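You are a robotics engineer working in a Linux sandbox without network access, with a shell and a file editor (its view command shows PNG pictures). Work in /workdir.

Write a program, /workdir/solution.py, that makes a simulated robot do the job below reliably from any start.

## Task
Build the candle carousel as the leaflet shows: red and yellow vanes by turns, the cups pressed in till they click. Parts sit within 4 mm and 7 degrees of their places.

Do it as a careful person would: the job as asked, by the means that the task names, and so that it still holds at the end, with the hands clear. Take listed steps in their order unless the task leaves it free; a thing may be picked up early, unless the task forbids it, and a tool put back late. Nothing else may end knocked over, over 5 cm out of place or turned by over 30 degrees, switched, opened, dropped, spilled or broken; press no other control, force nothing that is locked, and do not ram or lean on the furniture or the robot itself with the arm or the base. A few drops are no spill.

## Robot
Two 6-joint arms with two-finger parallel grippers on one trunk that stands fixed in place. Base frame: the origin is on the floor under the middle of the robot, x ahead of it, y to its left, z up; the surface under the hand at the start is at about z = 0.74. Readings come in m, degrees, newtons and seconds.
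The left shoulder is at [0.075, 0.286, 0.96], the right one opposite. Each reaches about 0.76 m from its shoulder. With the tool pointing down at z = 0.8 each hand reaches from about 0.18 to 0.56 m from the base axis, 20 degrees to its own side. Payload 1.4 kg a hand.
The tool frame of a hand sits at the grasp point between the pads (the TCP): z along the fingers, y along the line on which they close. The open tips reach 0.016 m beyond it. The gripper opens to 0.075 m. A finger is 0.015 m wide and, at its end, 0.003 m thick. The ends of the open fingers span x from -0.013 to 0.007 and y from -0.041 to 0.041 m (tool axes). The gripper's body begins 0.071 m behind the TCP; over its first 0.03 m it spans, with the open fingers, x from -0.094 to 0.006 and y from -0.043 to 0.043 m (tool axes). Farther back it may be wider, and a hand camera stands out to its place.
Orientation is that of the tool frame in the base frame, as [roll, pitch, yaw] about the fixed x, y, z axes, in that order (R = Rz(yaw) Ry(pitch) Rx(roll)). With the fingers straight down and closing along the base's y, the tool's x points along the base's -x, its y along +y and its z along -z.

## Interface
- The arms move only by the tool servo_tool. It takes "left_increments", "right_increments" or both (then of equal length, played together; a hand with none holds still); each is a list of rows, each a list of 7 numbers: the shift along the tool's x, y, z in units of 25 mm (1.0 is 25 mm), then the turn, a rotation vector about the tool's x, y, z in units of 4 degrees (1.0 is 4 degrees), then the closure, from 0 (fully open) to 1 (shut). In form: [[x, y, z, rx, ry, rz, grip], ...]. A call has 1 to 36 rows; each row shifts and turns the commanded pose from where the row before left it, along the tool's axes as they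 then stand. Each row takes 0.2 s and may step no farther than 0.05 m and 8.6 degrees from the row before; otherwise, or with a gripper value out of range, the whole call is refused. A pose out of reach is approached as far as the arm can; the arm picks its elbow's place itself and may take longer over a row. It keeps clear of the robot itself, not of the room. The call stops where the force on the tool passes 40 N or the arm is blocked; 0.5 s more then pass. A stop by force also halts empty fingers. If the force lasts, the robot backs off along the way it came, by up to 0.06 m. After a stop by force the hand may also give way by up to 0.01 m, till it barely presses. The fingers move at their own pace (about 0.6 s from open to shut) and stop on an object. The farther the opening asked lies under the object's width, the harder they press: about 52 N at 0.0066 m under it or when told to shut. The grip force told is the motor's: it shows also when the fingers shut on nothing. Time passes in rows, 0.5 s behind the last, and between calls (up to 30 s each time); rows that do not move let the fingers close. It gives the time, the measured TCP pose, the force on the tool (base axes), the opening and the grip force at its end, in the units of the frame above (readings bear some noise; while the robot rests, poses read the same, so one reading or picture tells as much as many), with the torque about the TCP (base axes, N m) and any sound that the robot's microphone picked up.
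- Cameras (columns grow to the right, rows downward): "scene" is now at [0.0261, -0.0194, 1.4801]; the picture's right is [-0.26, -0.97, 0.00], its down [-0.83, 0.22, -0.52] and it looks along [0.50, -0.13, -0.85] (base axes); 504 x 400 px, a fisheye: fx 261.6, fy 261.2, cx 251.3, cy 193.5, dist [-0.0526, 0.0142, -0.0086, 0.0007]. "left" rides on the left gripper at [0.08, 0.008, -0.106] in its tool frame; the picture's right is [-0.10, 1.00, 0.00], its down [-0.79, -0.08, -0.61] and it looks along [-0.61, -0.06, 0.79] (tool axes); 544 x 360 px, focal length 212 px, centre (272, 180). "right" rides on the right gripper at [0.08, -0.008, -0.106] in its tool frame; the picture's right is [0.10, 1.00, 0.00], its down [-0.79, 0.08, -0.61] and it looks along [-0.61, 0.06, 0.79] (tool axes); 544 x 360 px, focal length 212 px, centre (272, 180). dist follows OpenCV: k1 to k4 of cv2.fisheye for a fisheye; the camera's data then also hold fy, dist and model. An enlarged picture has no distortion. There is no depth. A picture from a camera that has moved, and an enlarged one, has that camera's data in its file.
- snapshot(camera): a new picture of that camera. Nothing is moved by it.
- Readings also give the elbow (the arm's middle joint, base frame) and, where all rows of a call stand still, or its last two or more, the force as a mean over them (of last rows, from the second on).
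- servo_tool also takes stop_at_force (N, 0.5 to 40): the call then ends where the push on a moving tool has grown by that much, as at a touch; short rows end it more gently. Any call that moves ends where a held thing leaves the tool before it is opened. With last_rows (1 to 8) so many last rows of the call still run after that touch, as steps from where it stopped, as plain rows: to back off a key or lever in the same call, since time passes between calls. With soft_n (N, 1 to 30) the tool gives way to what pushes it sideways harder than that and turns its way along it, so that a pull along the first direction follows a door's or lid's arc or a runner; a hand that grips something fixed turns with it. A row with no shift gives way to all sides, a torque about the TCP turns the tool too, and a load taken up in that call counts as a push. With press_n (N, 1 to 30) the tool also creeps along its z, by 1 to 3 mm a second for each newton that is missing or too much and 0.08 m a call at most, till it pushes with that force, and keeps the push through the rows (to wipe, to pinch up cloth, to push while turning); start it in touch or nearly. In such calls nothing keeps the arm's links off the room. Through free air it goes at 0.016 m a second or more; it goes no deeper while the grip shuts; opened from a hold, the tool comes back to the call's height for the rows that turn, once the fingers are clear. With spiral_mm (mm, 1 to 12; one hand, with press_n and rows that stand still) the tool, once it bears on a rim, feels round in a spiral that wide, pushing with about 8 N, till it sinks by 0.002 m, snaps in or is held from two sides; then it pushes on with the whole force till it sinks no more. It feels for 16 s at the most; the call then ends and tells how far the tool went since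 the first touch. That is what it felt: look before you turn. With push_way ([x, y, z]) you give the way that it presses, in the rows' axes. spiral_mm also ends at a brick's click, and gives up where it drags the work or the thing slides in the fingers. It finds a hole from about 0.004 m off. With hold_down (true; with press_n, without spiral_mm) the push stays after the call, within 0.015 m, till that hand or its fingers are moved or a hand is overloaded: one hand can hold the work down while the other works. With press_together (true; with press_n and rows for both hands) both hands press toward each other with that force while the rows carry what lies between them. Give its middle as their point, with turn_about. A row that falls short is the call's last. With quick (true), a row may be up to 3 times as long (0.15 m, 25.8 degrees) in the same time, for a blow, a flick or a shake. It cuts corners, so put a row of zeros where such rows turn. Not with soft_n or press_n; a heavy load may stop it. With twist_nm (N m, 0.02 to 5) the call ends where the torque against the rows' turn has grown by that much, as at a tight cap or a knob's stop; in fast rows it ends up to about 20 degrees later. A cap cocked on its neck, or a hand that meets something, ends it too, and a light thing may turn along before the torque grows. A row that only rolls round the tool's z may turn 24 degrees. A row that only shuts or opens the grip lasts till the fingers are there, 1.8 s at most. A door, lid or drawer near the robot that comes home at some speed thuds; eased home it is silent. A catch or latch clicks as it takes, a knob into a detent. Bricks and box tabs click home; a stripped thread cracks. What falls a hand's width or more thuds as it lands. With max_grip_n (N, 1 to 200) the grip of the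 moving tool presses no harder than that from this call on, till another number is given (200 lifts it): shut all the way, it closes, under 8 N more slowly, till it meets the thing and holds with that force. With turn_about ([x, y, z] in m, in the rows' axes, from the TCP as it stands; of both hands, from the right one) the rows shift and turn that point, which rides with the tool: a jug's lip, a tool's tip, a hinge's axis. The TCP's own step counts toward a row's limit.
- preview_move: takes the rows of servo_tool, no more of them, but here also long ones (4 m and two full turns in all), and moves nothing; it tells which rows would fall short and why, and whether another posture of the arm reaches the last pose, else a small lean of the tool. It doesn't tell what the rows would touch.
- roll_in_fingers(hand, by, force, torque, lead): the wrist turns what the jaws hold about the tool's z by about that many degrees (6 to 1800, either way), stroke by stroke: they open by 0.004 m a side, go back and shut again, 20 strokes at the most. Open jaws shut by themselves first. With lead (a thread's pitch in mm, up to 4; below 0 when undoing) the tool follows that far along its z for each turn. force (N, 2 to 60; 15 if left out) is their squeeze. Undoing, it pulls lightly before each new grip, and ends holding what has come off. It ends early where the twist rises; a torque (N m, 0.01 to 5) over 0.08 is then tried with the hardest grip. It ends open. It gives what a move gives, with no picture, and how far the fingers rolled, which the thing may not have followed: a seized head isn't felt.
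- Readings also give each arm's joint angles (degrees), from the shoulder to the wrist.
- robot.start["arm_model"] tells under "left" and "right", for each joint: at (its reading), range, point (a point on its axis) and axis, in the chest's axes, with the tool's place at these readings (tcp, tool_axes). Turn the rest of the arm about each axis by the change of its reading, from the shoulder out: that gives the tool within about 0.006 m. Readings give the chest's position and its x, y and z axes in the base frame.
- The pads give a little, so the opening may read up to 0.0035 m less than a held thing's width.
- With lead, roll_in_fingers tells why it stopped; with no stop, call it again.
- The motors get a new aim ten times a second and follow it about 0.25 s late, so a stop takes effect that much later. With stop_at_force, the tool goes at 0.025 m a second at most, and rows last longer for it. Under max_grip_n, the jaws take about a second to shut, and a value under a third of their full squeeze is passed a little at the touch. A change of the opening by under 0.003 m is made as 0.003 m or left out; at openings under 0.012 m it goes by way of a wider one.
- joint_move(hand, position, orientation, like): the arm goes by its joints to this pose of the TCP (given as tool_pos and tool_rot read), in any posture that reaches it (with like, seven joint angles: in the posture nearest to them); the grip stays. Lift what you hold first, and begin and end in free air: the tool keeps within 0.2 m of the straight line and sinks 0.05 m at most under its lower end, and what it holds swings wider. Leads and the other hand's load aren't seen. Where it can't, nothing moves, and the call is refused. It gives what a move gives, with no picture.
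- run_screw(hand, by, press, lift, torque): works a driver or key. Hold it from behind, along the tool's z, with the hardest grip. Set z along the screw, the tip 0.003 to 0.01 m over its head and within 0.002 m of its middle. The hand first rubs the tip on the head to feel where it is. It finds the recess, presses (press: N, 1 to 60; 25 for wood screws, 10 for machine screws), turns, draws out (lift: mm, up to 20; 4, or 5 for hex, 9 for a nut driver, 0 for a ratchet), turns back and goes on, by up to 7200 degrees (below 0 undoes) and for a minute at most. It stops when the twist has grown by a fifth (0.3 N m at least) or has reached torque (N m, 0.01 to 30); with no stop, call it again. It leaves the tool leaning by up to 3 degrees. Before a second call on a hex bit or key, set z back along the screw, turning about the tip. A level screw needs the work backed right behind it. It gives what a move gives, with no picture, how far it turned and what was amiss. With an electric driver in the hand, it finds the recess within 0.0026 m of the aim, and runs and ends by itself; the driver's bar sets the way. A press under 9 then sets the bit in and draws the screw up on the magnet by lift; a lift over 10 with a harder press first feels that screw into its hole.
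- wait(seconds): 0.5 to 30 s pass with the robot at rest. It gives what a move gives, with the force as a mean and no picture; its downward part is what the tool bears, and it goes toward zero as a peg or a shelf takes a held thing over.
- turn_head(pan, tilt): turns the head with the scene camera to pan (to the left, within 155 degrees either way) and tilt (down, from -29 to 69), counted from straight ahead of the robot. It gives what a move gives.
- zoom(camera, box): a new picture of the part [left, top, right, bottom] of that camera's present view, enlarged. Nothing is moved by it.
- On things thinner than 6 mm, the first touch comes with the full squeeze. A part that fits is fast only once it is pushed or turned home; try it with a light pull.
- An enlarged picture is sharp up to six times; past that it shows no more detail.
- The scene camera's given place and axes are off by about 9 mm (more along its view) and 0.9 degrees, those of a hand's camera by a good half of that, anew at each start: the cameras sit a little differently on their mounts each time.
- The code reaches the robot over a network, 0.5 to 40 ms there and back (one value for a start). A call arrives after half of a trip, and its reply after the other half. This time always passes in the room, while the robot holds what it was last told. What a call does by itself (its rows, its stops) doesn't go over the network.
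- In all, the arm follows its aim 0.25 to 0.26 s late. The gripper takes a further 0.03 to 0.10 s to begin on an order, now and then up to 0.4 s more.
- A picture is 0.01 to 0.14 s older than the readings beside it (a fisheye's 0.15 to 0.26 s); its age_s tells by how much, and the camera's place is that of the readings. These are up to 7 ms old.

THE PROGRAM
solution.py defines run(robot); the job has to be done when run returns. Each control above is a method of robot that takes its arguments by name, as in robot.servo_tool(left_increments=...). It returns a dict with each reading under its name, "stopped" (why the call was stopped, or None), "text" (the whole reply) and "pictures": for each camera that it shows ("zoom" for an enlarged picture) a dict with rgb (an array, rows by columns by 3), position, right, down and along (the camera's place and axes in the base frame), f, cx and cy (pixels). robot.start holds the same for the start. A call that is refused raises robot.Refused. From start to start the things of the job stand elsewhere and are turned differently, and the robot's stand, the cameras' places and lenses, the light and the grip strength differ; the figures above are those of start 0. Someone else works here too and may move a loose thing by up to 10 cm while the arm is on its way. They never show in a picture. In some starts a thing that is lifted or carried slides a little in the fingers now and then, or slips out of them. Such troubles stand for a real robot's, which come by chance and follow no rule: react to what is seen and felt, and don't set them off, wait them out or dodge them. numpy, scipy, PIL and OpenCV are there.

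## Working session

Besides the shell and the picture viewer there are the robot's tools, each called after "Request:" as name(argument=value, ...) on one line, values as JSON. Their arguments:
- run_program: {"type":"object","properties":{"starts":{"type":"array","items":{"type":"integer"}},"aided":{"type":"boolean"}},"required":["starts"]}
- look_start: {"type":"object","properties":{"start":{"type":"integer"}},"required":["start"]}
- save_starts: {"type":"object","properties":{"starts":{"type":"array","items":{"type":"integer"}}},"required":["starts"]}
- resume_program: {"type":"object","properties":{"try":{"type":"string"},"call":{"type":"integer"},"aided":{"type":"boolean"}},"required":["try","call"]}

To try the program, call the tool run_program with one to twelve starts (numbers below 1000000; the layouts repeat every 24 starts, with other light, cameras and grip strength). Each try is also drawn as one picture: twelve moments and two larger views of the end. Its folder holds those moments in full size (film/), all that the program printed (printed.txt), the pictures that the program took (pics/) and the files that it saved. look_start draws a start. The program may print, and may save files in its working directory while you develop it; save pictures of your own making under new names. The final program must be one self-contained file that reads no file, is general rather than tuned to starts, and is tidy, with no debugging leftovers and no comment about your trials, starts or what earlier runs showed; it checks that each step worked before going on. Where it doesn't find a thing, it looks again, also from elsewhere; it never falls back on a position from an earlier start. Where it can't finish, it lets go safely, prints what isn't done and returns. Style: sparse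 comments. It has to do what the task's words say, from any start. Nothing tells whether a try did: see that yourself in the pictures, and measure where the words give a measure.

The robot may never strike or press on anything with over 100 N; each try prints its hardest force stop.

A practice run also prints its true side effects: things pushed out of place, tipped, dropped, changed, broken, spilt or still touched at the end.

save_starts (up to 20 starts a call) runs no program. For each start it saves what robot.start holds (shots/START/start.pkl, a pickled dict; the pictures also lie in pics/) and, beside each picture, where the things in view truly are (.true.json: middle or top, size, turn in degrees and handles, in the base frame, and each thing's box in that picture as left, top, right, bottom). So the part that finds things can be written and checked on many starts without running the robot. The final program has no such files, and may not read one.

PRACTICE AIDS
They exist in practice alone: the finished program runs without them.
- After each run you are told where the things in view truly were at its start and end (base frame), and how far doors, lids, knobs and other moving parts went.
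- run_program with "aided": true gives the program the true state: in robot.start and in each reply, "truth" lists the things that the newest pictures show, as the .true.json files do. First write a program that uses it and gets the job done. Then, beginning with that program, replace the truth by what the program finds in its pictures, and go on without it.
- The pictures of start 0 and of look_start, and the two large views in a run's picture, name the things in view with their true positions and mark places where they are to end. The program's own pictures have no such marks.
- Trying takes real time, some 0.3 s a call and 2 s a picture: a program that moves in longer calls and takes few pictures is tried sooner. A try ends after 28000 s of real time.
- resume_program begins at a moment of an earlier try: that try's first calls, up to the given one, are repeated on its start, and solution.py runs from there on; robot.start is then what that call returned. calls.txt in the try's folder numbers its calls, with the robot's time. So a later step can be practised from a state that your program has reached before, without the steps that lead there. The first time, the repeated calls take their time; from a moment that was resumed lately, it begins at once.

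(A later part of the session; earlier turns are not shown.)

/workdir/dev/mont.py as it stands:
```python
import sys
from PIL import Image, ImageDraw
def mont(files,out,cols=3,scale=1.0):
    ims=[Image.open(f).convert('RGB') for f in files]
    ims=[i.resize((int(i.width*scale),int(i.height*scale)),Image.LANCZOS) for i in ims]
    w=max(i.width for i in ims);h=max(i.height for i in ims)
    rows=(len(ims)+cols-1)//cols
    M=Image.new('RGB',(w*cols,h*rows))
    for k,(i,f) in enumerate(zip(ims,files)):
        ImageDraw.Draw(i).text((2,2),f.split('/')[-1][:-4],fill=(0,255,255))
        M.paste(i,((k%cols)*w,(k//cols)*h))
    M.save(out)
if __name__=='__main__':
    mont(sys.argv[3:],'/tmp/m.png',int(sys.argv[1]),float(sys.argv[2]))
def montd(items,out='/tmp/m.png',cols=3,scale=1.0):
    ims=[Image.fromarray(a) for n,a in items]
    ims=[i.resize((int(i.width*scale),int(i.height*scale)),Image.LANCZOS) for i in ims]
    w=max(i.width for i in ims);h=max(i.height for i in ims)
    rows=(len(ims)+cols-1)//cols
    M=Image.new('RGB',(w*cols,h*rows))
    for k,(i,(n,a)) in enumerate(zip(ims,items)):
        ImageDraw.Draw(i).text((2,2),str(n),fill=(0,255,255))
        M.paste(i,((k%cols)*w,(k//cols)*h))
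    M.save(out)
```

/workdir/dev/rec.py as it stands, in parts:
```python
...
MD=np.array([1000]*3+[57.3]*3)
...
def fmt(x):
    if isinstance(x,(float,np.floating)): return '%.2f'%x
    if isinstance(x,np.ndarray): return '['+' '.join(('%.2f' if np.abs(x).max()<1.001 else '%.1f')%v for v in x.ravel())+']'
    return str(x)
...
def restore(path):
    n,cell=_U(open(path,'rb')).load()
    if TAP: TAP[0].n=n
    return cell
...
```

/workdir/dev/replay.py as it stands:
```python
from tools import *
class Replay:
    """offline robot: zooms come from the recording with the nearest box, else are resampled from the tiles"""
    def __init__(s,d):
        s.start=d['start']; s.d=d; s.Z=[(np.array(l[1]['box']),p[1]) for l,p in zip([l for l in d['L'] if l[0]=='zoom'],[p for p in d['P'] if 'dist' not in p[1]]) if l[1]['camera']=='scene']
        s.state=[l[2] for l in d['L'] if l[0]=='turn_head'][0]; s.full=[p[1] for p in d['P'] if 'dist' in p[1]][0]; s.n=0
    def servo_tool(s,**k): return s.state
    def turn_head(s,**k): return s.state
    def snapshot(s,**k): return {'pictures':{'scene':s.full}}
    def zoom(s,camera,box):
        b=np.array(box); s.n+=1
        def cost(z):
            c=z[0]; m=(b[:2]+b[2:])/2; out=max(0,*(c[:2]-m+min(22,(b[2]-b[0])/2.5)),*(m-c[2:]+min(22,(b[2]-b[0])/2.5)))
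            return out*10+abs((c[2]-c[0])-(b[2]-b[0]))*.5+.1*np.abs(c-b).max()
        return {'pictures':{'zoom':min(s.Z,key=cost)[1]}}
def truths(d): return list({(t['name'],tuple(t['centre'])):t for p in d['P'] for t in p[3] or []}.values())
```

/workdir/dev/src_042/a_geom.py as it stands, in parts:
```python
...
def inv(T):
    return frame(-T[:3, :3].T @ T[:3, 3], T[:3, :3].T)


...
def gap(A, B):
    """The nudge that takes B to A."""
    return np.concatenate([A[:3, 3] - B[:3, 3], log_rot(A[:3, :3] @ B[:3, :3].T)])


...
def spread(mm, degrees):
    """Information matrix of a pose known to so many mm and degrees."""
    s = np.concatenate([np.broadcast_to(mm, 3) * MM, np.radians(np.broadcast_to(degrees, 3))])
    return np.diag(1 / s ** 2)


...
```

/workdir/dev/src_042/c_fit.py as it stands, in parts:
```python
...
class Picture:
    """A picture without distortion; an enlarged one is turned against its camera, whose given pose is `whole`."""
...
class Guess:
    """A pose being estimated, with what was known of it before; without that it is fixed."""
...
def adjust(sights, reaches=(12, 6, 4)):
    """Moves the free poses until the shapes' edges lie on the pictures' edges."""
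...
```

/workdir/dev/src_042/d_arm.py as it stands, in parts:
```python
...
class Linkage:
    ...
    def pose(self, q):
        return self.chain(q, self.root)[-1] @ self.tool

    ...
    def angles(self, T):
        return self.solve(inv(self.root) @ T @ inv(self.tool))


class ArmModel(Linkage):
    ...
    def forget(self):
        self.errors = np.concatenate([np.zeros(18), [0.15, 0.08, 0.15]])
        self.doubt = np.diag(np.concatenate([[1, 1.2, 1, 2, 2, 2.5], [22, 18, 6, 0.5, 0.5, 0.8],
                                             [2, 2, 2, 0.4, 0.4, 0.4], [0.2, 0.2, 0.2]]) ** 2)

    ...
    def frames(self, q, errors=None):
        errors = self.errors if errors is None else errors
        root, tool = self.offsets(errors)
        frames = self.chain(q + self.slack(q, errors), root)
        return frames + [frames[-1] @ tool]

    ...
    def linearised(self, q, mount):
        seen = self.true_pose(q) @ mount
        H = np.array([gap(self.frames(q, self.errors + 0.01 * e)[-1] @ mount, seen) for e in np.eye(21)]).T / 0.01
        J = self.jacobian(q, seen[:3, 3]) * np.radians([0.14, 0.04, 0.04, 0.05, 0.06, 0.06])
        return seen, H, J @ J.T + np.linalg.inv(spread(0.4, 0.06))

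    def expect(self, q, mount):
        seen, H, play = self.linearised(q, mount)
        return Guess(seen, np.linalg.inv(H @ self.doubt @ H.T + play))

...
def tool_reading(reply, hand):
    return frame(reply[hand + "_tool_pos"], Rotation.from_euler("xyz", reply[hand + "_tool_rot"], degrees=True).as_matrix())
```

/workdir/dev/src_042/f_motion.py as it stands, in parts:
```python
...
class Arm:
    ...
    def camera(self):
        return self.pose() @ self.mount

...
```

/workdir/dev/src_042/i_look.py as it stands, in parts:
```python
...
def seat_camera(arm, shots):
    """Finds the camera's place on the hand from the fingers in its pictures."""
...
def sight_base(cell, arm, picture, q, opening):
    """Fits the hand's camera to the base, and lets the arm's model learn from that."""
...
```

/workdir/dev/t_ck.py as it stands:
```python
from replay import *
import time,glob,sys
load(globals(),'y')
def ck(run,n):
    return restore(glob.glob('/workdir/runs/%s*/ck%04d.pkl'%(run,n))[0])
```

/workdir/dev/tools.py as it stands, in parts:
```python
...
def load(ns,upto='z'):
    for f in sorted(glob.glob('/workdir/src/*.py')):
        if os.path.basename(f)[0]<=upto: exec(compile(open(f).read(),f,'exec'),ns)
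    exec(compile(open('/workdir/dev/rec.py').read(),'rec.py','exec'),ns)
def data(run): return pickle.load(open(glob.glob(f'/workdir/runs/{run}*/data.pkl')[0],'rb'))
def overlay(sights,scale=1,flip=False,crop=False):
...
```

```bash
cd /workdir && cat runs/042_start91/pics/055_right.json; echo; sed -n 1,110p src/f_motion.py; cat dev/tools.py | head -50
```

```text
{"position": [0.2799, -0.1705, 1.1049], "right": [-0.6116, 0.7912, 0.0071], "down": [0.6177, 0.4718, 0.6292], "along": [0.4944, 0.3891, -0.7772], "f": 212.3, "cx": 272.0, "cy": 180.0, "age_s": 0.026}


# ---------------------------------------------------------------- moving an arm

class Trouble(Exception):
    """A step didn't work; the message says which."""


def between(A, B, t):
    return nudge(A, gap(B, A) * t)


def leaning(yaw, lean, roll=0.0):
    """The tool pointing down, leant toward `yaw` with its camera beneath, then rolled about the fingers."""
    return turn("z", yaw) @ turn("y", -lean) @ frame(R=np.diag([-1.0, 1, -1])) @ turn("z", roll)


class Arm:
    SWEEP = np.radians([0.55, 0.55, 0.45, 0.28, 0.2, 0.13])
    SWIVEL_PLAY = 0.14
    FRICTION = np.array([0.34, 0.75, 0.5, 0.45, 0.4, 0.25])
    STIFFNESS = np.radians([80, 80, 80, 10, 10, 10])

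    def __init__(self, cell, hand):
        self.cell, self.hand, self.side = cell, hand, 1 if hand == "left" else -1
        start = cell.reply
        self.model = ArmModel(start["arm_model"][hand], frame(start["chest position"], np.array(start["chest axes"]).T))
        self.model.limits[0] = sorted(self.side * np.array([-80, 100]))
        self.model.limits[2, 0] = -68
        self.aim = self.reading = tool_reading(start, hand)
        self.q = self.model.angles(self.reading)
        self.rest = np.array([62.0 * self.side, -12, 0, -20, 0, 0])
        self.opening = self.asked = FULL_OPENING
        self.view = lens_of(start["pictures"][hand])
        self.mount = self.told_mount = inv(self.reading) @ camera_pose(self.view)
        self.gains = np.ones(3)
        self.load = self.hold = self.width = None
        self.sag, self.aim_lost, self.failures = np.zeros(6), False, []

    def read(self, reply):
        self.reading = tool_reading(reply, self.hand)
        self.opening = reply[self.hand + "_opening"]
        self.force = np.array(reply[self.hand + "_contact_force"])
        q = self.model.angles(self.reading)
        if np.isfinite(q).all():
            q[0] = np.clip(self.q[0], q[0] - self.SWIVEL_PLAY, q[0] + self.SWIVEL_PLAY)
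            self.q = q
        if self.load:
            self.load.pose = self.pose() @ self.hold

    def pose(self):
        return self.model.true_pose(self.q)

    def camera(self):
        return self.pose() @ self.mount

    def balls(self, q, opening, load=None, flare=0.0):
        """Centres and radii of the balls that fill the arm, and those of a load given as (shape, hold).
        `flare` makes room for the hand to lean by so many radians about the TCP."""
        frames, (hand, radii) = self.model.frames(q), hand_balls(opening, self.hand)
        radii = radii + flare * np.maximum(-hand.reshape(-1, len(radii), 3)[0, :, 2], 0)
        sets = [(frames[i], b[:, :3], b[:, 3]) for i, b in LINK_BALLS.items()] + [(frames[-1], hand, radii)]
        if load:
            skin = apply(load[1], load[0].skin(max(0.006, load[0].radius / 8)))
            sets.append((frames[-1], skin, np.zeros(len(skin))))
        return np.concatenate([carry(T, P) for T, P, _ in sets], -2), np.concatenate([r for _, _, r in sets])

    def holding(self):
        """Whether the fingers are as far apart as the load is wide; their pads give a little."""
        return self.opening > max(self.width - 0.007, 0.5 * self.width)

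    def carried(self):
        return (self.load.shape, self.hold) if self.load else None

    def clearance(self, q, opening, load=None, skip=(), mate=True, flare=0.0):
        centres, radii = self.balls(np.atleast_2d(q), opening, load, flare)
        things = [t for t in self.cell.things if t is not self.load and t not in skip]
        least = clearance(centres, radii, things)
        own = len(LINK_BALLS[1]) + 3
        body = (body_distance(centres[:, own:] - self.model.errors[6:9] * MM) - radii[own:]).min(1)
        least = np.minimum(least, np.where(body < 0, body, FAR))
        if mate:
            other = self.cell.other(self)
            least = np.minimum(least, ball_gaps(centres, radii, *other.balls(other.q, other.opening)) - 0.01)
        return least

    def sweep(self, step):
        return np.linalg.norm(step * self.SWEEP, axis=-1)

    def rows(self, poses, pace):
        rows = []
        for T in poses:
            start, step = self.aim, gap(T, self.aim)
            n = int(max(np.linalg.norm(step[:3]) / pace, np.linalg.norm(step[3:]) / 0.145)) + 1
            for i in range(n):
                before, self.aim = self.aim, T if i == n - 1 else between(start, T, (i + 1) / n)
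                step = inv(before) @ self.aim
                rows.append([*(step[:3, 3] / 0.025), *(np.degrees(log_rot(step[:3, :3])) / 4), 1 - self.asked / FULL_OPENING])
        return np.array(rows).tolist()

    def play(self, joints, pace=0.048, **options):
        """Commands these joint angles in turn; tells why the arm stopped short, if it did."""
        poses = self.model.pose(np.clip(joints, *self.model.limits.T)) if len(joints) else [self.aim]
        rows = self.rows(poses, pace)
        for i in range(0, len(rows), 36):
            reply = self.cell.call("servo_tool", **{self.hand + "_increments": rows[i:i + 36]}, **options)
            if reply["stopped"] or "out of reach" in reply["text"]:
                self.aim, self.aim_lost = self.reading, True
                return reply["stopped"] or "out of reach"
        return None
import sys,pickle,glob,os
sys.path.insert(0,'/workdir/dev')
import numpy as np, cv2
from mont import montd
np.set_printoptions(precision=2,suppress=True,linewidth=170)
def load(ns,upto='z'):
    for f in sorted(glob.glob('/workdir/src/*.py')):
        if os.path.basename(f)[0]<=upto: exec(compile(open(f).read(),f,'exec'),ns)
    exec(compile(open('/workdir/dev/rec.py').read(),'rec.py','exec'),ns)
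def data(run): return pickle.load(open(glob.glob(f'/workdir/runs/{run}*/data.pkl')[0],'rb'))
def overlay(sights,scale=1,flip=False,crop=False):
    im=np.clip(sights[0].picture.rgb,0,255).astype(np.uint8); im=cv2.resize(im,None,fx=scale,fy=scale,interpolation=cv2.INTER_CUBIC)
    for s in sights:
        s.match(4)
        if not len(s.points): continue
        s.pull(1.0)
        for u,q in zip(s.pixels,s.support):
            cv2.circle(im,tuple(np.round(((u+0.5)*scale-0.5)*16).astype(int).tolist()),14,(0,255,0) if q>0.3 else (0,80,255),-1,cv2.LINE_AA,4)
    if crop:
        u=np.vstack([s.pixels for s in sights if len(s.points)])*scale; a=np.maximum(u.min(0)-20,0).astype(int); b=(u.max(0)+20).astype(int); im=im[a[1]:b[1],a[0]:b[0]]
    return im[::-1,::-1].copy() if flip else im
def shapefit(ns,build,par,sig,sights,iters=4,reach=5,verbose=True):
    """joint fit of shape parameters (dict) and free poses"""
    bld=lambda p,key: build(p) if key is None else build(p,key)
    apply=ns['apply']; keys=[k for k in par if sig.get(k,sig['*'])>0]; p0=dict(par)
    free=list({id(g): g for s in sights for g in (s.camera, s.body) if g.known is not None}.values())
    slot={id(g):slice(6*i,6*i+6) for i,g in enumerate(free)}; n=6*len(free)
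    for it in range(iters):
        SH={key:(bld(par,key),[bld({**par,k:par[k]+1e-3},key) for k in keys]) for key in {getattr(s,'key',None) for s in sights}}
        H=np.zeros((n+len(keys),)*2); b=np.zeros(n+len(keys)); rs=[]
        for g in free:
            H[slot[id(g)],slot[id(g)]]+=g.known; b[slot[id(g)]]+=g.known@ns['gap'](g.prior,g.pose)
        for i,k in enumerate(keys):
            w=1/sig.get(k,sig['*'])**2; H[n+i,n+i]+=w; b[n+i]+=w*(p0[k]-par[k])
        for s in sights:
            sh,ds=SH[getattr(s,'key',None)]; s.shape=sh; s.match(reach)
            if not len(s.points): continue
            r,w,Jb,Jc=s.pull(max(1.2,reach*0.45)); J=np.zeros((len(r),len(b))); rs.append(s.score)
            for g,P in ((s.body,Jb),(s.camera,Jc)):
                if g.known is not None: J[:,slot[id(g)]]+=P
            for i,d in enumerate(ds):
                dP=np.zeros((len(r),3))
                for j in np.unique(s.solid):
                    m=s.solid==j; dv=(d.drawn[j].vertices-sh.drawn[j].vertices)[sh.drawn[j].edges[s.edge[m]]]
                    dP[m]=dv[:,0]*(1-s.along[m])+dv[:,1]*s.along[m]
                J[:,n+i]=((dP@s.body.pose[:3,:3].T)*Jb[:,:3]).sum(1)/1e-3
            w=w*4
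            H+=J.T@(J*w[:,None]); b+=J.T@(r*w)
        C=np.linalg.inv(H); st=C@b
        for g in free: g.pose=ns['nudge'](g.pose,st[slot[id(g)]])
```

```bash
cd /workdir/dev && cat > t_cal.py <<'E'
from t_ck import *
import json
from PIL import Image
def shots_of(run,c,arm):
    d=pickle.load(open(run+'/data.pkl','rb')); first=int(sorted(glob.glob(run+'/ck*.pkl'))[0][-8:-4])
    calls=[l for l in d['L'] if l[0]=='snapshot' and l[1]['camera']==arm.hand and l[4]<first]
    files=[f for f in sorted(glob.glob(run+'/pics/*_%s.png'%arm.hand)) if '/000_' not in f][:len(calls)]
    out=[]
    for l,f in zip(calls,files):
        j=json.load(open(f[:-3]+'json')); j['rgb']=np.array(Image.open(f).convert('RGB'))
        assert np.linalg.norm(np.array(j['position'])-l[2][arm.hand+'_tool_pos'])<.14
        out.append((Picture(j),arm.model.angles(tool_reading(l[2],arm.hand)),l[2][arm.hand+'_opening']))
    return out[-7:]
if __name__=='__main__':
    run=glob.glob('/workdir/runs/'+sys.argv[1]+'*')[0]; c=restore(sorted(glob.glob(run+'/ck*.pkl'))[0]); arm=c.arms[int(sys.argv[2])]
    shots=shots_of(run,c,arm); seat_camera(arm,shots); print(fmt(gap(arm.mount,arm.told_mount)*MD)); arm.model.forget(); ims={}
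    for i,shot in enumerate(shots):
        e=arm.model.expect(shot[1],arm.mount); s=sight_base(c,arm,*shot); g=gap(s.camera.pose,e.pose)
        print(i,fmt(shot[1]),'%.2f'%s.score,len(s.points),fmt(g*MD),'chi %.1f'%(g@e.known@g),'sd',fmt(np.sqrt(np.diag(s.camera.covariance))*MD),'\n     ',fmt(arm.model.errors))
        cv2.imwrite('/tmp/c%d.png'%i,overlay([s],1,True)[...,::-1])
E
OMP_NUM_THREADS=1 python3 t_cal.py 042_start91 1 && python3 mont.py 3 0.9 /tmp/c[0-6].png
```

```text
[1.3 -1.8 4.4 0.1 0.1 -0.7]
0 [32.0 23.8 -19.1 -5.9 0.5 0.1] 0.83 309 [17.5 -2.4 5.7 -2.3 2.9 6.6] chi 8.5 sd [2.7 3.6 3.2 0.5 0.4 0.5] 
      [0.8 0.5 0.3 2.6 -0.3 5.1 17.9 4.8 2.9 -0.1 0.1 0.5 -0.2 -0.0 -0.3 0.0 0.1 -0.1 0.2 0.1 0.2]
1 [32.4 59.0 -56.5 -15.8 0.9 -107.4] 0.93 352 [-4.7 -9.4 -3.3 -1.3 -0.3 -0.1] chi 15.4 sd [1.2 1.3 1.0 0.3 0.3 0.2] 
      [0.1 1.0 0.1 3.0 -0.5 6.4 7.6 9.5 5.2 -0.3 0.0 0.1 -5.8 -1.6 -1.1 -0.2 -0.4 -0.1 0.1 0.1 0.2]
2 [22.7 30.0 12.7 -70.1 28.4 -88.5] 0.84 310 [16.0 12.8 15.1 1.0 -2.7 0.6] chi 286.7 sd [1.2 1.2 1.1 0.2 0.3 0.3] 
      [-2.3 2.0 -8.1 8.2 0.8 10.0 -8.6 30.4 9.7 -1.4 -1.0 -1.4 -1.6 -2.3 8.6 -0.0 1.1 -0.1 1.3 0.5 -0.4]
3 [50.5 30.3 12.9 -77.1 -40.3 79.8] 0.92 340 [-13.2 -17.6 -17.4 1.9 1.6 1.4] chi 172.4 sd [1.2 1.4 0.9 0.3 0.2 0.2] 
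      [-0.7 2.8 -8.3 7.8 1.5 7.5 -5.0 6.9 8.5 -1.9 -0.6 -0.8 -3.3 9.0 5.9 -0.2 0.1 -0.3 0.9 0.4 -0.0]
4 [24.8 23.9 32.9 -104.9 -4.9 100.2] 0.80 286 [-6.8 5.7 -9.4 0.2 2.0 0.5] chi 173.8 sd [0.99 0.61 0.84 0.18 0.18 0.17] 
      [-0.5 3.1 -6.6 7.8 0.7 7.8 -2.1 11.7 6.7 -0.2 -1.2 -0.9 -5.9 9.9 6.6 -0.3 -0.4 -0.3 0.9 0.1 0.3]
5 [27.4 57.9 -49.1 -19.4 2.2 108.9] 0.79 306 [9.1 8.5 -4.0 -0.5 0.0 0.2] chi 144.5 sd [0.89 0.83 0.66 0.19 0.18 0.15] 
      [-0.2 2.3 -5.4 6.9 0.5 8.0 1.9 15.2 1.5 -0.1 -1.2 -1.1 -3.0 6.4 1.8 -0.6 -0.4 -0.2 1.2 0.1 0.4]
6 [27.2 59.4 -50.3 -18.6 2.3 109.3] 0.84 363 [3.7 7.1 2.6 0.2 -0.5 0.1] chi 99.1 sd [0.74 0.67 0.59 0.16 0.16 0.14] 
      [-0.3 1.4 -4.6 6.8 0.6 8.1 5.0 18.0 -3.3 -0.2 -1.4 -1.1 -2.5 5.1 -0.2 -0.7 -0.4 -0.1 1.3 0.2 0.6]
```

View /tmp/m.png

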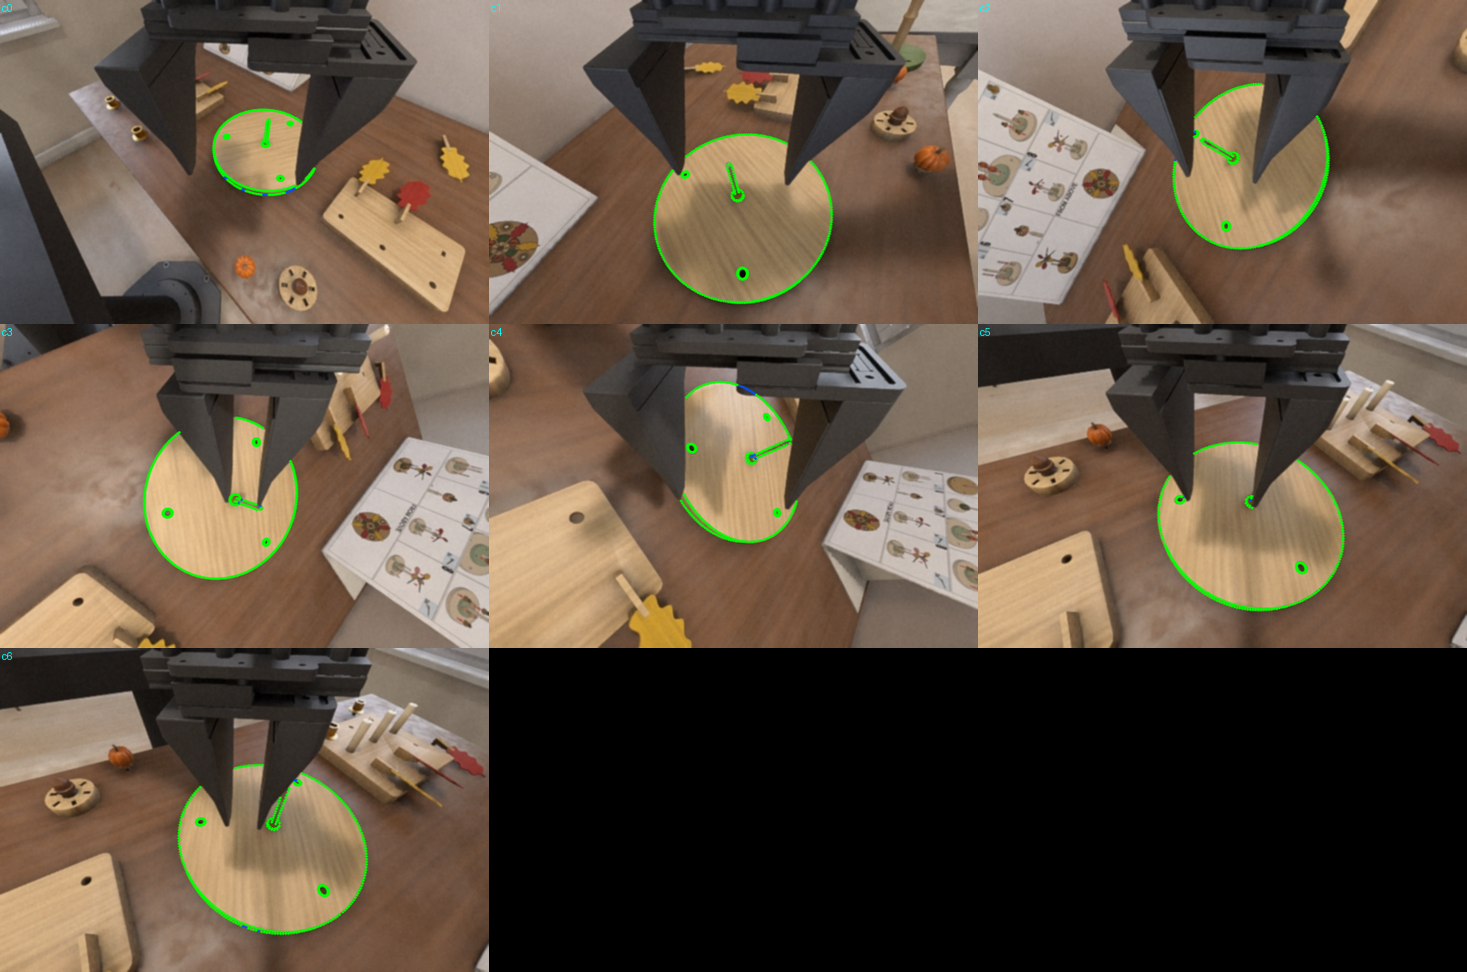

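```bash
cd /workdir/dev && cat > t_cal2.py <<'E'
from t_cal import *
run=glob.glob('/workdir/runs/'+sys.argv[1]+'*')[0]; c=restore(sorted(glob.glob(run+'/ck*.pkl'))[0]); arm=c.arms[int(sys.argv[2])]
shots=shots_of(run,c,arm); seat_camera(arm,shots)
for out in range(7):
    arm.model.forget(); chis=[]
    for i,shot in enumerate(shots):
        if i==out: continue
        e=arm.model.expect(shot[1],arm.mount); s=sight_base(c,arm,*shot); g=gap(s.camera.pose,e.pose); chis.append(g@e.known@g)
    er,do=arm.model.errors,arm.model.doubt
    e=arm.model.expect(shots[out][1],arm.mount); s=sight_base(c,arm,*shots[out]); g=gap(s.camera.pose,e.pose)
    print(out,fmt(np.array(chis)),fmt(er),'left out',fmt(g*MD))
d=pickle.load(open(run+'/data.pkl','rb'))
for l in d['L'][42:64]:
    if l[0]!='snapshot': print(l[4],l[0],len(l[1].get('right_increments',[])),l[2]['time_s'],fmt(arm.model.angles(tool_reading(l[2],'right'))),l[2]['right_contact_force'],l[2]['right_joint angles'])
E
OMP_NUM_THREADS=1 python3 t_cal2.py 042_start91 1
```

```text
0 [9.0 202.6 26.4 119.0 196.5 108.3] [-1.5 1.6 -5.8 7.2 0.9 9.6 -5.2 28.8 -8.7 0.2 -1.3 -1.4 -0.8 3.9 -1.9 -0.9 -0.8 -0.4 1.4 -0.1 0.8] left out [6.3 -5.1 1.4 -1.9 0.5 -1.3]
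1 [8.5 74.9 160.3 77.2 149.0 51.5] [0.8 -1.2 0.2 4.4 -0.2 5.7 21.0 15.2 2.3 -0.2 -1.2 -0.5 -2.8 11.5 3.9 -1.1 -0.5 -0.8 1.2 0.4 -0.1] left out [-14.3 -10.1 -1.8 -0.4 1.6 0.1]
2 [8.5 15.4 14.0 9.2 50.5 23.4] [0.2 1.8 -1.6 4.8 -0.3 6.3 10.8 6.3 4.8 -0.3 -0.8 0.1 -5.0 0.2 3.7 -0.5 -0.5 -0.1 0.3 -0.0 0.4] left out [9.5 8.5 13.1 1.5 -2.8 0.4]
3 [8.5 15.4 286.7 310.9 153.0 93.6] [-1.2 2.0 -5.2 7.0 -0.0 9.2 -0.3 26.0 -4.4 0.5 -1.2 -1.1 -2.2 4.2 -3.2 -0.6 -0.3 -0.0 1.3 0.2 0.4] left out [2.2 -5.7 -3.3 0.2 0.2 0.2]
4 [8.5 15.4 286.7 172.4 118.6 100.6] [-0.2 0.6 -5.8 7.2 1.2 7.8 3.8 15.6 -0.3 -1.4 -1.0 -1.1 -2.4 4.1 2.0 -0.7 -0.1 -0.1 1.5 0.6 0.1] left out [-7.3 0.5 -9.6 -0.0 1.6 0.4]
5 [8.5 15.4 286.7 172.4 173.8 185.9] [-0.5 1.3 -4.6 7.1 0.8 8.3 5.1 19.1 -4.5 -0.2 -1.3 -1.1 -2.6 5.3 -0.6 -0.5 -0.3 -0.2 1.1 0.2 0.6] left out [-0.6 3.5 -4.8 -0.6 0.3 0.1]
6 [8.5 15.4 286.7 172.4 173.8 144.5] [-0.2 2.3 -5.4 6.9 0.5 8.0 1.9 15.2 1.5 -0.1 -1.2 -1.1 -3.0 6.4 1.8 -0.6 -0.4 -0.2 1.2 0.1 0.4] left out [3.7 7.1 2.6 0.2 -0.5 0.1]
43 servo_tool 15 59.1 [32.0 23.8 -19.1 -5.9 0.6 -0.0] [0.1, -0.1, 0.3] [32.1, 23.7, 0.0, 71.0, 84.1, 89.4, 0.0]
44 wait 0 60.1 [32.0 23.8 -19.1 -5.9 0.5 0.1] [-0.6, -0.4, 0.0] [32.1, 23.7, 0.0, 71.0, 84.1, 89.5, 0.0]
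46 servo_tool 16 64.4 [32.4 58.8 -56.0 -15.1 0.9 -107.4] [-3.0, -2.3, -1.3] [32.4, 58.7, 0.0, 34.0, 74.8, 89.1, 107.5]
47 wait 0 65.4 [32.4 59.0 -56.5 -15.8 0.9 -107.4] [-2.4, -1.6, -1.0] [32.4, 59.1, 0.0, 33.2, 74.4, 89.1, 107.5]
49 servo_tool 6 67.2 [22.7 29.8 12.8 -69.9 28.3 -88.5] [2.1, 1.2, -0.4] [22.7, 29.8, 0.0, 102.9, 20.1, 61.7, 88.5]
50 wait 0 68.2 [22.7 30.0 12.7 -70.1 28.4 -88.5] [2.9, 0.8, -0.5] [22.7, 30.0, 0.0, 102.8, 19.8, 61.7, 88.6]
52 servo_tool 28 74.3 [50.4 30.3 12.9 -77.1 -40.4 79.9] [1.0, 1.2, -0.8] [50.4, 30.3, 0.0, 102.8, 13.0, 130.4, -79.8]
53 wait 0 75.4 [50.5 30.3 12.9 -77.1 -40.3 79.8] [0.7, 1.5, -0.2] [50.5, 30.3, 0.0, 102.8, 13.1, 130.4, -79.8]
55 servo_tool 5 76.9 [24.9 23.8 33.0 -105.0 -4.8 100.3] [2.1, 1.2, -1.1] [25.0, 23.8, 0.0, 123.0, -15.0, 94.8, -100.2]
56 wait 0 77.9 [24.8 23.9 32.9 -104.9 -4.9 100.2] [2.1, -0.2, -0.8] [24.8, 23.8, 0.0, 123.0, -15.0, 94.9, -100.2]
58 servo_tool 7 79.9 [27.4 58.2 -49.6 -19.9 2.2 109.0] [-2.8, -0.8, -0.8] [27.4, 58.2, 0.0, 40.3, 70.1, 87.8, -108.9]
59 wait 0 80.9 [27.4 57.9 -49.1 -19.4 2.2 108.9] [-3.3, -2.7, -0.9] [27.4, 57.9, 0.0, 40.8, 70.6, 87.8, -108.9]
61 servo_tool 2 81.9 [27.2 59.5 -50.3 -18.5 2.2 109.3] [-3.0, -2.0, -0.3] [27.2, 59.5, 0.0, 39.5, 71.6, 87.8, -109.2]
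62 wait 0 82.9 [27.2 59.4 -50.3 -18.6 2.3 109.3] [-1.0, -1.3, -0.4] [27.3, 59.5, 0.0, 39.5, 71.5, 87.8, -109.2]
64 servo_tool 27 91.5 [-62.3 -12.0 -0.1 -19.8 0.2 0.5] [0.9, -0.6, 1.2] [-62.3, -12.1, 0.0, 90.0, 70.2, 89.7, -0.6]
```

```bash
cd /workdir/dev && cat > t_cal3.py <<'E'
from t_cal import *
runs=sorted(glob.glob('/workdir/runs/04[2]_*')+glob.glob('/workdir/runs/03[1-8]_*'))
for run in runs[int(sys.argv[1])::2]:
  try:
    c=restore(sorted(glob.glob(run+'/ck*.pkl'))[0])
    for arm in c.arms:
        shots=shots_of(run,c,arm)
        if len(shots)<7: continue
        seat_camera(arm,shots); arm.model.forget(); chis=[]
        for i,shot in enumerate(shots):
            e=arm.model.expect(shot[1],arm.mount); s=sight_base(c,arm,*shot); g=gap(s.camera.pose,e.pose); chis.append(g@e.known@g if s.score>.5 else -1)
        print(run[-11:],arm.hand[0],np.round(chis).astype(int),'told-vs-read mm',np.round([np.linalg.norm(p.told[:3,3]-(arm.model.pose(q)@arm.told_mount)[:3,3])*1000 for p,q,_ in shots],1),flush=True)
  except Exception as e: print(run,'skip',repr(e)[:60])
E
(OMP_NUM_THREADS=1 python3 t_cal3.py 0 > /tmp/a0.txt &  OMP_NUM_THREADS=1 python3 t_cal3.py 1 > /tmp/a1.txt; wait); sort /tmp/a0.txt /tmp/a1.txt
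```

```text
/workdir/runs/032_start19 skip IndexError('list index out of range')
/workdir/runs/033_start19 skip IndexError('list index out of range')
/workdir/runs/034_start19 skip IndexError('list index out of range')
/workdir/runs/036_start67 skip IndexError('list index out of range')
/workdir/runs/038_start67 skip IndexError('list index out of range')
031_start26 l [3 3 4 0 1 2 1] told-vs-read mm [0.4 0.7 1.0 0.8 0.8 0.4 0.4]
031_start26 r [0 5 1 1 1 1 1] told-vs-read mm [0.9 0.5 1.0 0.2 1.6 1.7 1.9]
031_start27 l [1 2 1 2 2 2 2] told-vs-read mm [0.6 0.9 0.5 0.6 0.3 0.2 0.5]
031_start27 r [1 2 2 2 1 1 1] told-vs-read mm [1.1 1.0 0.7 2.0 1.9 2.0 1.9]
031_start29 l [3 2 4 2 3 1 3] told-vs-read mm [0.5 0.3 0.5 0.1 0.6 0.4 0.5]
031_start29 r [3 3 3 1 2 4 1] told-vs-read mm [0.4 0.8 0.8 0.4 0.2 1.3 1.5]
031_start30 l [2 2 1 8 1 1 2] told-vs-read mm [0.3 0.6 0.7 0.5 0.2 0.1 0.5]
031_start30 r [2 2 4 2 2 1 1] told-vs-read mm [0.4 1.0 0.6 1.7 1.8 1.6 1.5]
031_start32 l [3 3 2 2 3 3 1] told-vs-read mm [0.3 0.2 0.4 0.6 0.8 0.5 0.7]
031_start32 r [1 2 3 0 2 1 2] told-vs-read mm [0.4 0.9 0.5 0.7 1.2 1.9 1.3]
031_start34 l [2 5 2 1 3 1 1] told-vs-read mm [0.5 0.6 0.7 0.7 0.4 0.6 0.5]
031_start34 r [2 3 4 2 2 0 1] told-vs-read mm [0.2 1.1 0.5 0.3 0.8 0.9 0.7]
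031_start42 l [4 4 1 9 3 6 1] told-vs-read mm [0.5 0.6 0.5 0.7 0.3 0.5 0.2]
031_start42 r [3 4 0 5 1 1 3] told-vs-read mm [0.4 0.9 1.0 0.7 0.4 0.9 1.2]
031_start67 l [3 4 4 2 1 1 1] told-vs-read mm [0.2 0.9 0.7 1.1 0.4 0.3 0.5]
031_start67 r [ 8  5 35 12 24 18 24] told-vs-read mm [0.4 0.9 0.8 1.2 0.9 1.2 1.5]
042_start48 l [1 3 2 1 5 2 1] told-vs-read mm [0.3 0.5 1.0 0.5 0.2 0.3 0.4]
042_start48 r [2 3 3 1 4 1 0] told-vs-read mm [0.4 1.0 0.4 1.1 1.6 1.4 1.4]
042_start49 l [2 4 1 1 3 3 1] told-vs-read mm [0.5 1.0 1.0 0.5 0.7 0.5 0.4]
042_start49 r [1 3 3 3 1 1 2] told-vs-read mm [0.1 1.2 1.0 0.7 0.7 1.1 1.3]
042_start51 l [1 4 2 1 1 1 1] told-vs-read mm [0.5 0.5 0.4 0.5 0.6 0.4 0.2]
042_start51 r [1 4 4 1 2 1 3] told-vs-read mm [0.9 1.1 0.3 1.3 1.4 1.3 1.5]
042_start52 l [4 4 2 0 3 4 3] told-vs-read mm [0.2 0.4 0.5 0.5 0.4 0.3 0.5]
042_start52 r [0 3 3 2 1 4 0] told-vs-read mm [1.0 0.5 0.3 1.1 1.1 0.8 1.3]
042_start54 l [2 4 4 1 3 2 1] told-vs-read mm [0.4 1.0 1.1 1.0 0.5 0.5 0.7]
042_start54 r [2 2 1 3 1 1 1] told-vs-read mm [0.5 1.2 0.9 0.7 1.2 1.7 1.5]
042_start55 l [0 2 2 0 2 0 0] told-vs-read mm [0.5 0.8 0.6 0.5 0.2 0.5 0.6]
042_start55 r [1 4 2 1 3 1 1] told-vs-read mm [0.4 0.7 0.8 0.7 0.5 0.5 1.1]
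042_start57 l [3 5 2 1 1 1 1] told-vs-read mm [0.1 0.6 0.5 0.3 0.4 0.2 0.2]
042_start57 r [2 3 0 5 2 1 1] told-vs-read mm [0.2 0.7 0.3 0.7 0.6 0.6 0.8]
042_start59 l [4 6 3 1 2 1 2] told-vs-read mm [0.1 0.6 0.5 0.7 0.6 0.2 0.6]
042_start59 r [3 4 5 3 1 2 1] told-vs-read mm [0.4 1.1 0.3 1.6 1.4 1.5 1.8]
042_start61 l [2 9 4 0 1 3 1] told-vs-read mm [0.3 0.4 0.4 0.3 0.2 0.3 0.5]
042_start61 r [ 6  4  1 11 11  6  4] told-vs-read mm [0.6 1.0 0.8 0.5 0.7 1.5 1.6]
042_start63 l [0 2 1 3 1 2 0] told-vs-read mm [0.2 0.5 0.4 0.4 0.9 0.6 0.7]
042_start63 r [0 2 3 1 1 1 0] told-vs-read mm [0.8 0.6 0.8 0.4 1.4 1.4 1.2]
042_start65 l [3 4 2 5 1 1 1] told-vs-read mm [0.5 1.0 0.7 0.6 0.4 0.4 0.6]
042_start65 r [3 4 3 2 1 4 2] told-vs-read mm [0.6 1.0 1.0 1.0 1.0 1.1 1.5]
042_start91 l [2 4 5 0 3 4 1] told-vs-read mm [0.5 0.3 0.1 0.4 0.3 0.6 0.7]
042_start91 r [  9  15 287 172 174 144  99] told-vs-read mm [0.3 0.8 0.8 0.9 0.8 1.3 1.4]
```

```bash
cd /workdir/dev && cat > t_cal4.py <<'E'
from t_cal import *
from scipy.optimize import least_squares
for name,k in (('042_start91',1),('031_start67',1),('042_start61',1),('042_start65',0)):
    run=glob.glob('/workdir/runs/'+name+'*')[0]; c=restore(sorted(glob.glob(run+'/ck*.pkl'))[0]); arm=c.arms[k]
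    shots=shots_of(run,c,arm); seat_camera(arm,shots); print(name,'mount',fmt(gap(arm.mount,arm.told_mount)*MD),fmt(arm.model.errors)); cams=[]
    for shot in shots:
        e=arm.model.errors.copy(),arm.model.doubt.copy(); s=sight_base(c,arm,*shot); arm.model.errors,arm.model.doubt=e
        cam=Guess(s.camera.pose,spread(50,10)); s.camera=cam; adjust([s],(8,5,4,4)); cams.append((cam.pose,cam.covariance,s.score))
    arm.model.forget(); e0,sd=arm.model.errors.copy(),np.sqrt(np.diag(arm.model.doubt))
    Ws=[np.linalg.cholesky(np.linalg.inv(C+arm.model.linearised(sh[1],arm.mount)[2])).T for sh,(T,C,_) in zip(shots,cams)]
    def res(e,loose): return np.concatenate([W@gap(T,arm.model.frames(sh[1],e)[-1]@arm.mount) for sh,(T,C,_),W in zip(shots,cams,Ws)]+[(e-e0)/sd/loose])
    for loose in (1,5):
        r=least_squares(res,e0,args=(loose,)); print(' loose',loose,'chi',fmt((r.fun[:42].reshape(7,6)**2).sum(1)),fmt((r.fun[42:]**2).sum()),fmt(r.x))
    for sh,(T,C,s) in zip(shots,cams): print('    ',fmt(sh[1]),'%.2f'%s,'res',fmt(gap(T,arm.model.frames(sh[1],r.x)[-1]@arm.mount)*MD),'sd',fmt(np.sqrt(np.diag(C))*MD))
E
OMP_NUM_THREADS=1 python3 t_cal4.py
```

```text
042_start91 mount [1.3 -1.8 4.4 0.1 0.1 -0.7] [-0.3 1.6 -4.8 6.8 0.6 8.2 4.0 18.2 -3.3 -0.2 -1.3 -1.1 -2.3 5.1 -0.8 -0.7 -0.4 -0.1 1.2 0.2 0.5]
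 loose 1 chi [116.1 137.5 392.0 22.5 111.7 47.1 63.2] 101.65 [-0.7 1.4 -4.5 6.8 0.5 7.4 6.0 16.2 -3.1 -0.2 -1.5 -0.4 -2.8 5.3 0.8 -0.7 -0.4 -0.4 1.2 0.1 0.6]
 loose 5 chi [171.9 99.3 264.6 19.2 112.6 35.3 38.5] 40.95 [-0.2 -6.5 -5.8 10.2 0.8 6.5 24.8 18.2 -47.4 -0.0 -2.9 -0.1 -3.6 6.6 -7.5 -0.8 -0.1 -0.4 3.7 2.1 4.0]
     [32.0 23.8 -19.1 -5.9 0.5 0.1] 0.82 res [13.7 -3.2 -0.1 -1.4 1.2 0.2] sd [2.8 3.9 3.6 0.5 0.4 0.5]
     [32.4 59.0 -56.5 -15.8 0.9 -107.4] 0.93 res [-8.6 -2.0 -0.4 0.1 -0.8 -0.2] sd [1.3 1.5 1.1 0.3 0.3 0.2]
     [22.7 30.0 12.7 -70.1 28.4 -88.5] 0.86 res [0.6 7.6 5.8 -0.2 -1.3 0.2] sd [1.7 1.7 1.5 0.2 0.4 0.4]
     [50.5 30.3 12.9 -77.1 -40.3 79.8] 0.92 res [2.0 -6.5 -1.5 1.2 0.1 0.3] sd [1.6 1.7 1.2 0.3 0.3 0.2]
     [24.8 23.9 32.9 -104.9 -4.9 100.2] 0.84 res [-4.3 -2.9 -4.8 0.4 0.8 -0.1] sd [1.5 0.8 1.3 0.3 0.2 0.3]
     [27.4 57.9 -49.1 -19.4 2.2 108.9] 0.87 res [0.5 2.2 -3.9 -0.3 0.3 -0.1] sd [1.5 1.2 0.9 0.3 0.3 0.2]
     [27.2 59.4 -50.3 -18.6 2.3 109.3] 0.87 res [-0.2 3.9 2.1 0.2 -0.6 0.1] sd [1.4 1.0 0.9 0.3 0.3 0.2]
031_start67 mount [7.3 2.3 -11.6 0.1 0.5 0.7] [-0.8 2.6 -2.6 5.2 -0.1 6.6 10.4 -0.2 9.6 -0.4 -0.2 -0.3 -2.0 -1.2 3.0 0.3 -0.1 -0.1 0.3 -0.2 0.2]
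 loose 1 chi [8.2 5.2 31.2 13.4 15.4 14.5 12.6] 35.22 [-0.4 2.5 -2.6 5.3 -0.2 6.1 12.3 -2.7 9.3 -0.5 -0.3 -0.3 -1.8 -0.9 3.4 0.3 -0.1 -0.1 0.3 -0.2 0.2]
 loose 5 chi [3.4 4.5 27.0 8.0 8.8 8.7 9.3] 10.18 [-0.4 5.3 -1.4 4.6 -0.1 6.0 7.4 -5.7 24.6 -0.4 -0.8 -0.2 -2.3 -0.7 8.9 0.3 -0.1 -0.1 -0.1 -2.4 -0.8]
     [31.4 16.9 -9.9 -11.8 1.3 -6.4] 0.87 res [-0.8 -2.0 -6.6 0.6 -0.5 0.0] sd [2.7 4.1 4.3 0.5 0.4 0.5]
     [24.5 28.9 14.8 -78.1 18.3 -86.7] 0.83 res [-2.2 0.3 -1.6 0.1 -0.5 0.3] sd [1.2 1.6 1.4 0.2 0.3 0.4]
     [30.7 58.4 -51.9 -14.2 2.6 -85.4] 0.93 res [0.2 -2.1 -3.4 -0.0 0.1 0.1] sd [1.4 1.8 1.2 0.3 0.3 0.2]
     [43.9 28.8 14.8 -75.0 -29.3 57.7] 0.83 res [-1.3 -1.4 -2.3 0.2 -0.0 -0.2] sd [1.3 1.5 1.5 0.3 0.3 0.3]
     [24.9 49.1 -30.7 -38.5 5.1 80.7] 0.87 res [0.8 3.0 2.6 -0.3 0.1 0.2] sd [1.8 1.1 1.2 0.3 0.3 0.3]
     [30.4 59.8 -52.6 -17.8 -4.1 88.7] 0.91 res [-0.5 0.3 2.2 -0.1 0.0 -0.1] sd [1.5 1.5 1.1 0.3 0.3 0.3]
     [43.1 42.0 -19.4 -40.1 -24.3 106.2] 0.96 res [2.0 -0.2 1.5 0.0 -0.0 -0.1] sd [2.8 2.5 0.5 0.4 0.5 0.2]
042_start61 mount [-3.1 -1.8 -1.1 0.3 0.1 0.0] [0.3 1.4 -1.2 5.3 -1.2 -0.6 23.9 -1.0 -2.1 -0.5 -0.4 0.2 -1.8 0.6 0.7 -0.2 -0.3 0.0 0.0 -0.1 0.4]
 loose 1 chi [10.6 2.7 0.6 4.5 8.2 0.8 3.8] 16.97 [0.3 1.2 -1.1 5.3 -1.2 -0.6 24.6 -0.7 -2.3 -0.5 -0.4 0.2 -1.5 0.6 0.9 -0.2 -0.2 -0.0 0.0 -0.1 0.4]
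 loose 5 chi [4.7 2.8 0.9 5.3 5.8 1.3 2.5] 2.74 [0.3 2.0 -0.9 5.6 -1.1 -0.7 23.4 -2.6 -1.1 -0.5 -0.8 0.2 -1.8 0.7 1.5 -0.3 -0.2 -0.0 0.1 -1.3 0.1]
     [34.2 23.4 -18.4 -5.5 0.5 -0.4] 0.81 res [2.4 0.8 1.5 0.0 0.2 0.1] sd [3.2 3.3 3.2 0.4 0.5 0.4]
     [42.6 51.2 -37.6 -20.3 0.2 -100.3] 0.88 res [2.5 -1.1 1.0 0.1 0.2 -0.3] sd [1.6 1.2 1.3 0.2 0.3 0.3]
     [42.3 51.3 -36.9 -20.1 0.3 -100.4] 0.87 res [0.38 0.14 0.35 -0.00 0.23 0.08] sd [1.5 1.1 1.3 0.2 0.3 0.3]
     [24.5 20.5 28.5 -78.1 35.1 -42.2] 0.87 res [-1.9 0.5 -1.4 0.0 -0.2 0.2] sd [1.1 1.8 1.2 0.3 0.2 0.4]
     [27.7 58.2 -51.4 -14.7 7.3 52.0] 0.88 res [-1.0 0.9 1.9 -0.4 0.1 -0.1] sd [1.3 1.1 1.3 0.3 0.2 0.2]
     [39.1 15.4 38.5 -96.9 -17.8 89.4] 0.84 res [-0.45 0.02 -0.63 0.21 -0.16 -0.04] sd [1.4 1.4 1.5 0.4 0.3 0.3]
     [47.5 27.9 9.3 -61.7 -30.4 103.1] 0.92 res [0.1 -2.2 -1.1 0.3 -0.2 -0.1] sd [2.0 2.0 0.8 0.4 0.4 0.2]
042_start65 mount [1.4 -3.3 -0.9 -0.5 -0.4 0.7] [-0.5 0.1 0.2 1.1 -1.1 4.5 21.0 -3.6 1.4 0.1 -0.0 -0.3 -2.6 -0.1 0.7 0.2 -0.4 -0.1 0.0 -0.0 0.3]
 loose 1 chi [2.9 0.7 0.8 0.7 2.0 0.6 1.4] 10.93 [-0.5 -0.1 0.5 1.0 -1.1 4.5 21.9 -3.6 1.9 0.1 -0.1 -0.3 -2.9 -0.1 1.4 0.2 -0.4 -0.1 0.0 -0.0 0.3]
 loose 5 chi [1.1 0.8 0.6 0.1 1.3 0.6 0.9] 1.14 [-0.5 -0.4 0.7 1.1 -1.2 4.6 21.5 -2.6 2.9 0.3 0.1 -0.3 -3.1 -0.1 3.2 0.2 -0.4 -0.1 0.1 -0.6 0.5]
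     [-22.7 23.2 -17.6 -5.5 0.1 0.6] 0.85 res [0.0 -1.5 1.5 0.2 0.0 0.0] sd [3.0 3.4 2.6 0.4 0.5 0.4]
     [-16.0 57.4 -46.6 -15.6 0.7 -101.1] 0.91 res [0.44 -0.91 -0.47 -0.08 0.13 -0.14] sd [1.2 1.3 1.3 0.3 0.3 0.3]
     [-6.2 13.1 29.8 -71.7 -17.4 -99.8] 0.89 res [0.16 0.39 -0.43 -0.06 0.12 0.11] sd [1.4 0.7 1.2 0.2 0.3 0.3]
     [-43.3 26.6 19.5 -60.5 37.5 -53.8] 0.91 res [-0.02 -0.04 0.11 0.05 0.01 0.02] sd [1.1 1.2 1.0 0.2 0.3 0.2]
     [-0.3 22.9 26.6 -69.8 -40.4 39.4] 0.85 res [-0.00 0.10 0.07 0.07 -0.05 -0.32] sd [1.1 1.2 1.2 0.2 0.3 0.3]
     [-25.8 44.6 -27.3 -19.4 2.8 105.8] 0.88 res [1.2 0.4 0.1 -0.1 0.1 0.2] sd [1.5 1.3 1.0 0.3 0.3 0.3]
     [-25.9 45.0 -28.0 -19.5 2.9 105.7] 0.86 res [0.6 1.2 0.2 -0.1 -0.0 0.2] sd [1.5 1.4 1.0 0.3 0.3 0.3]
```

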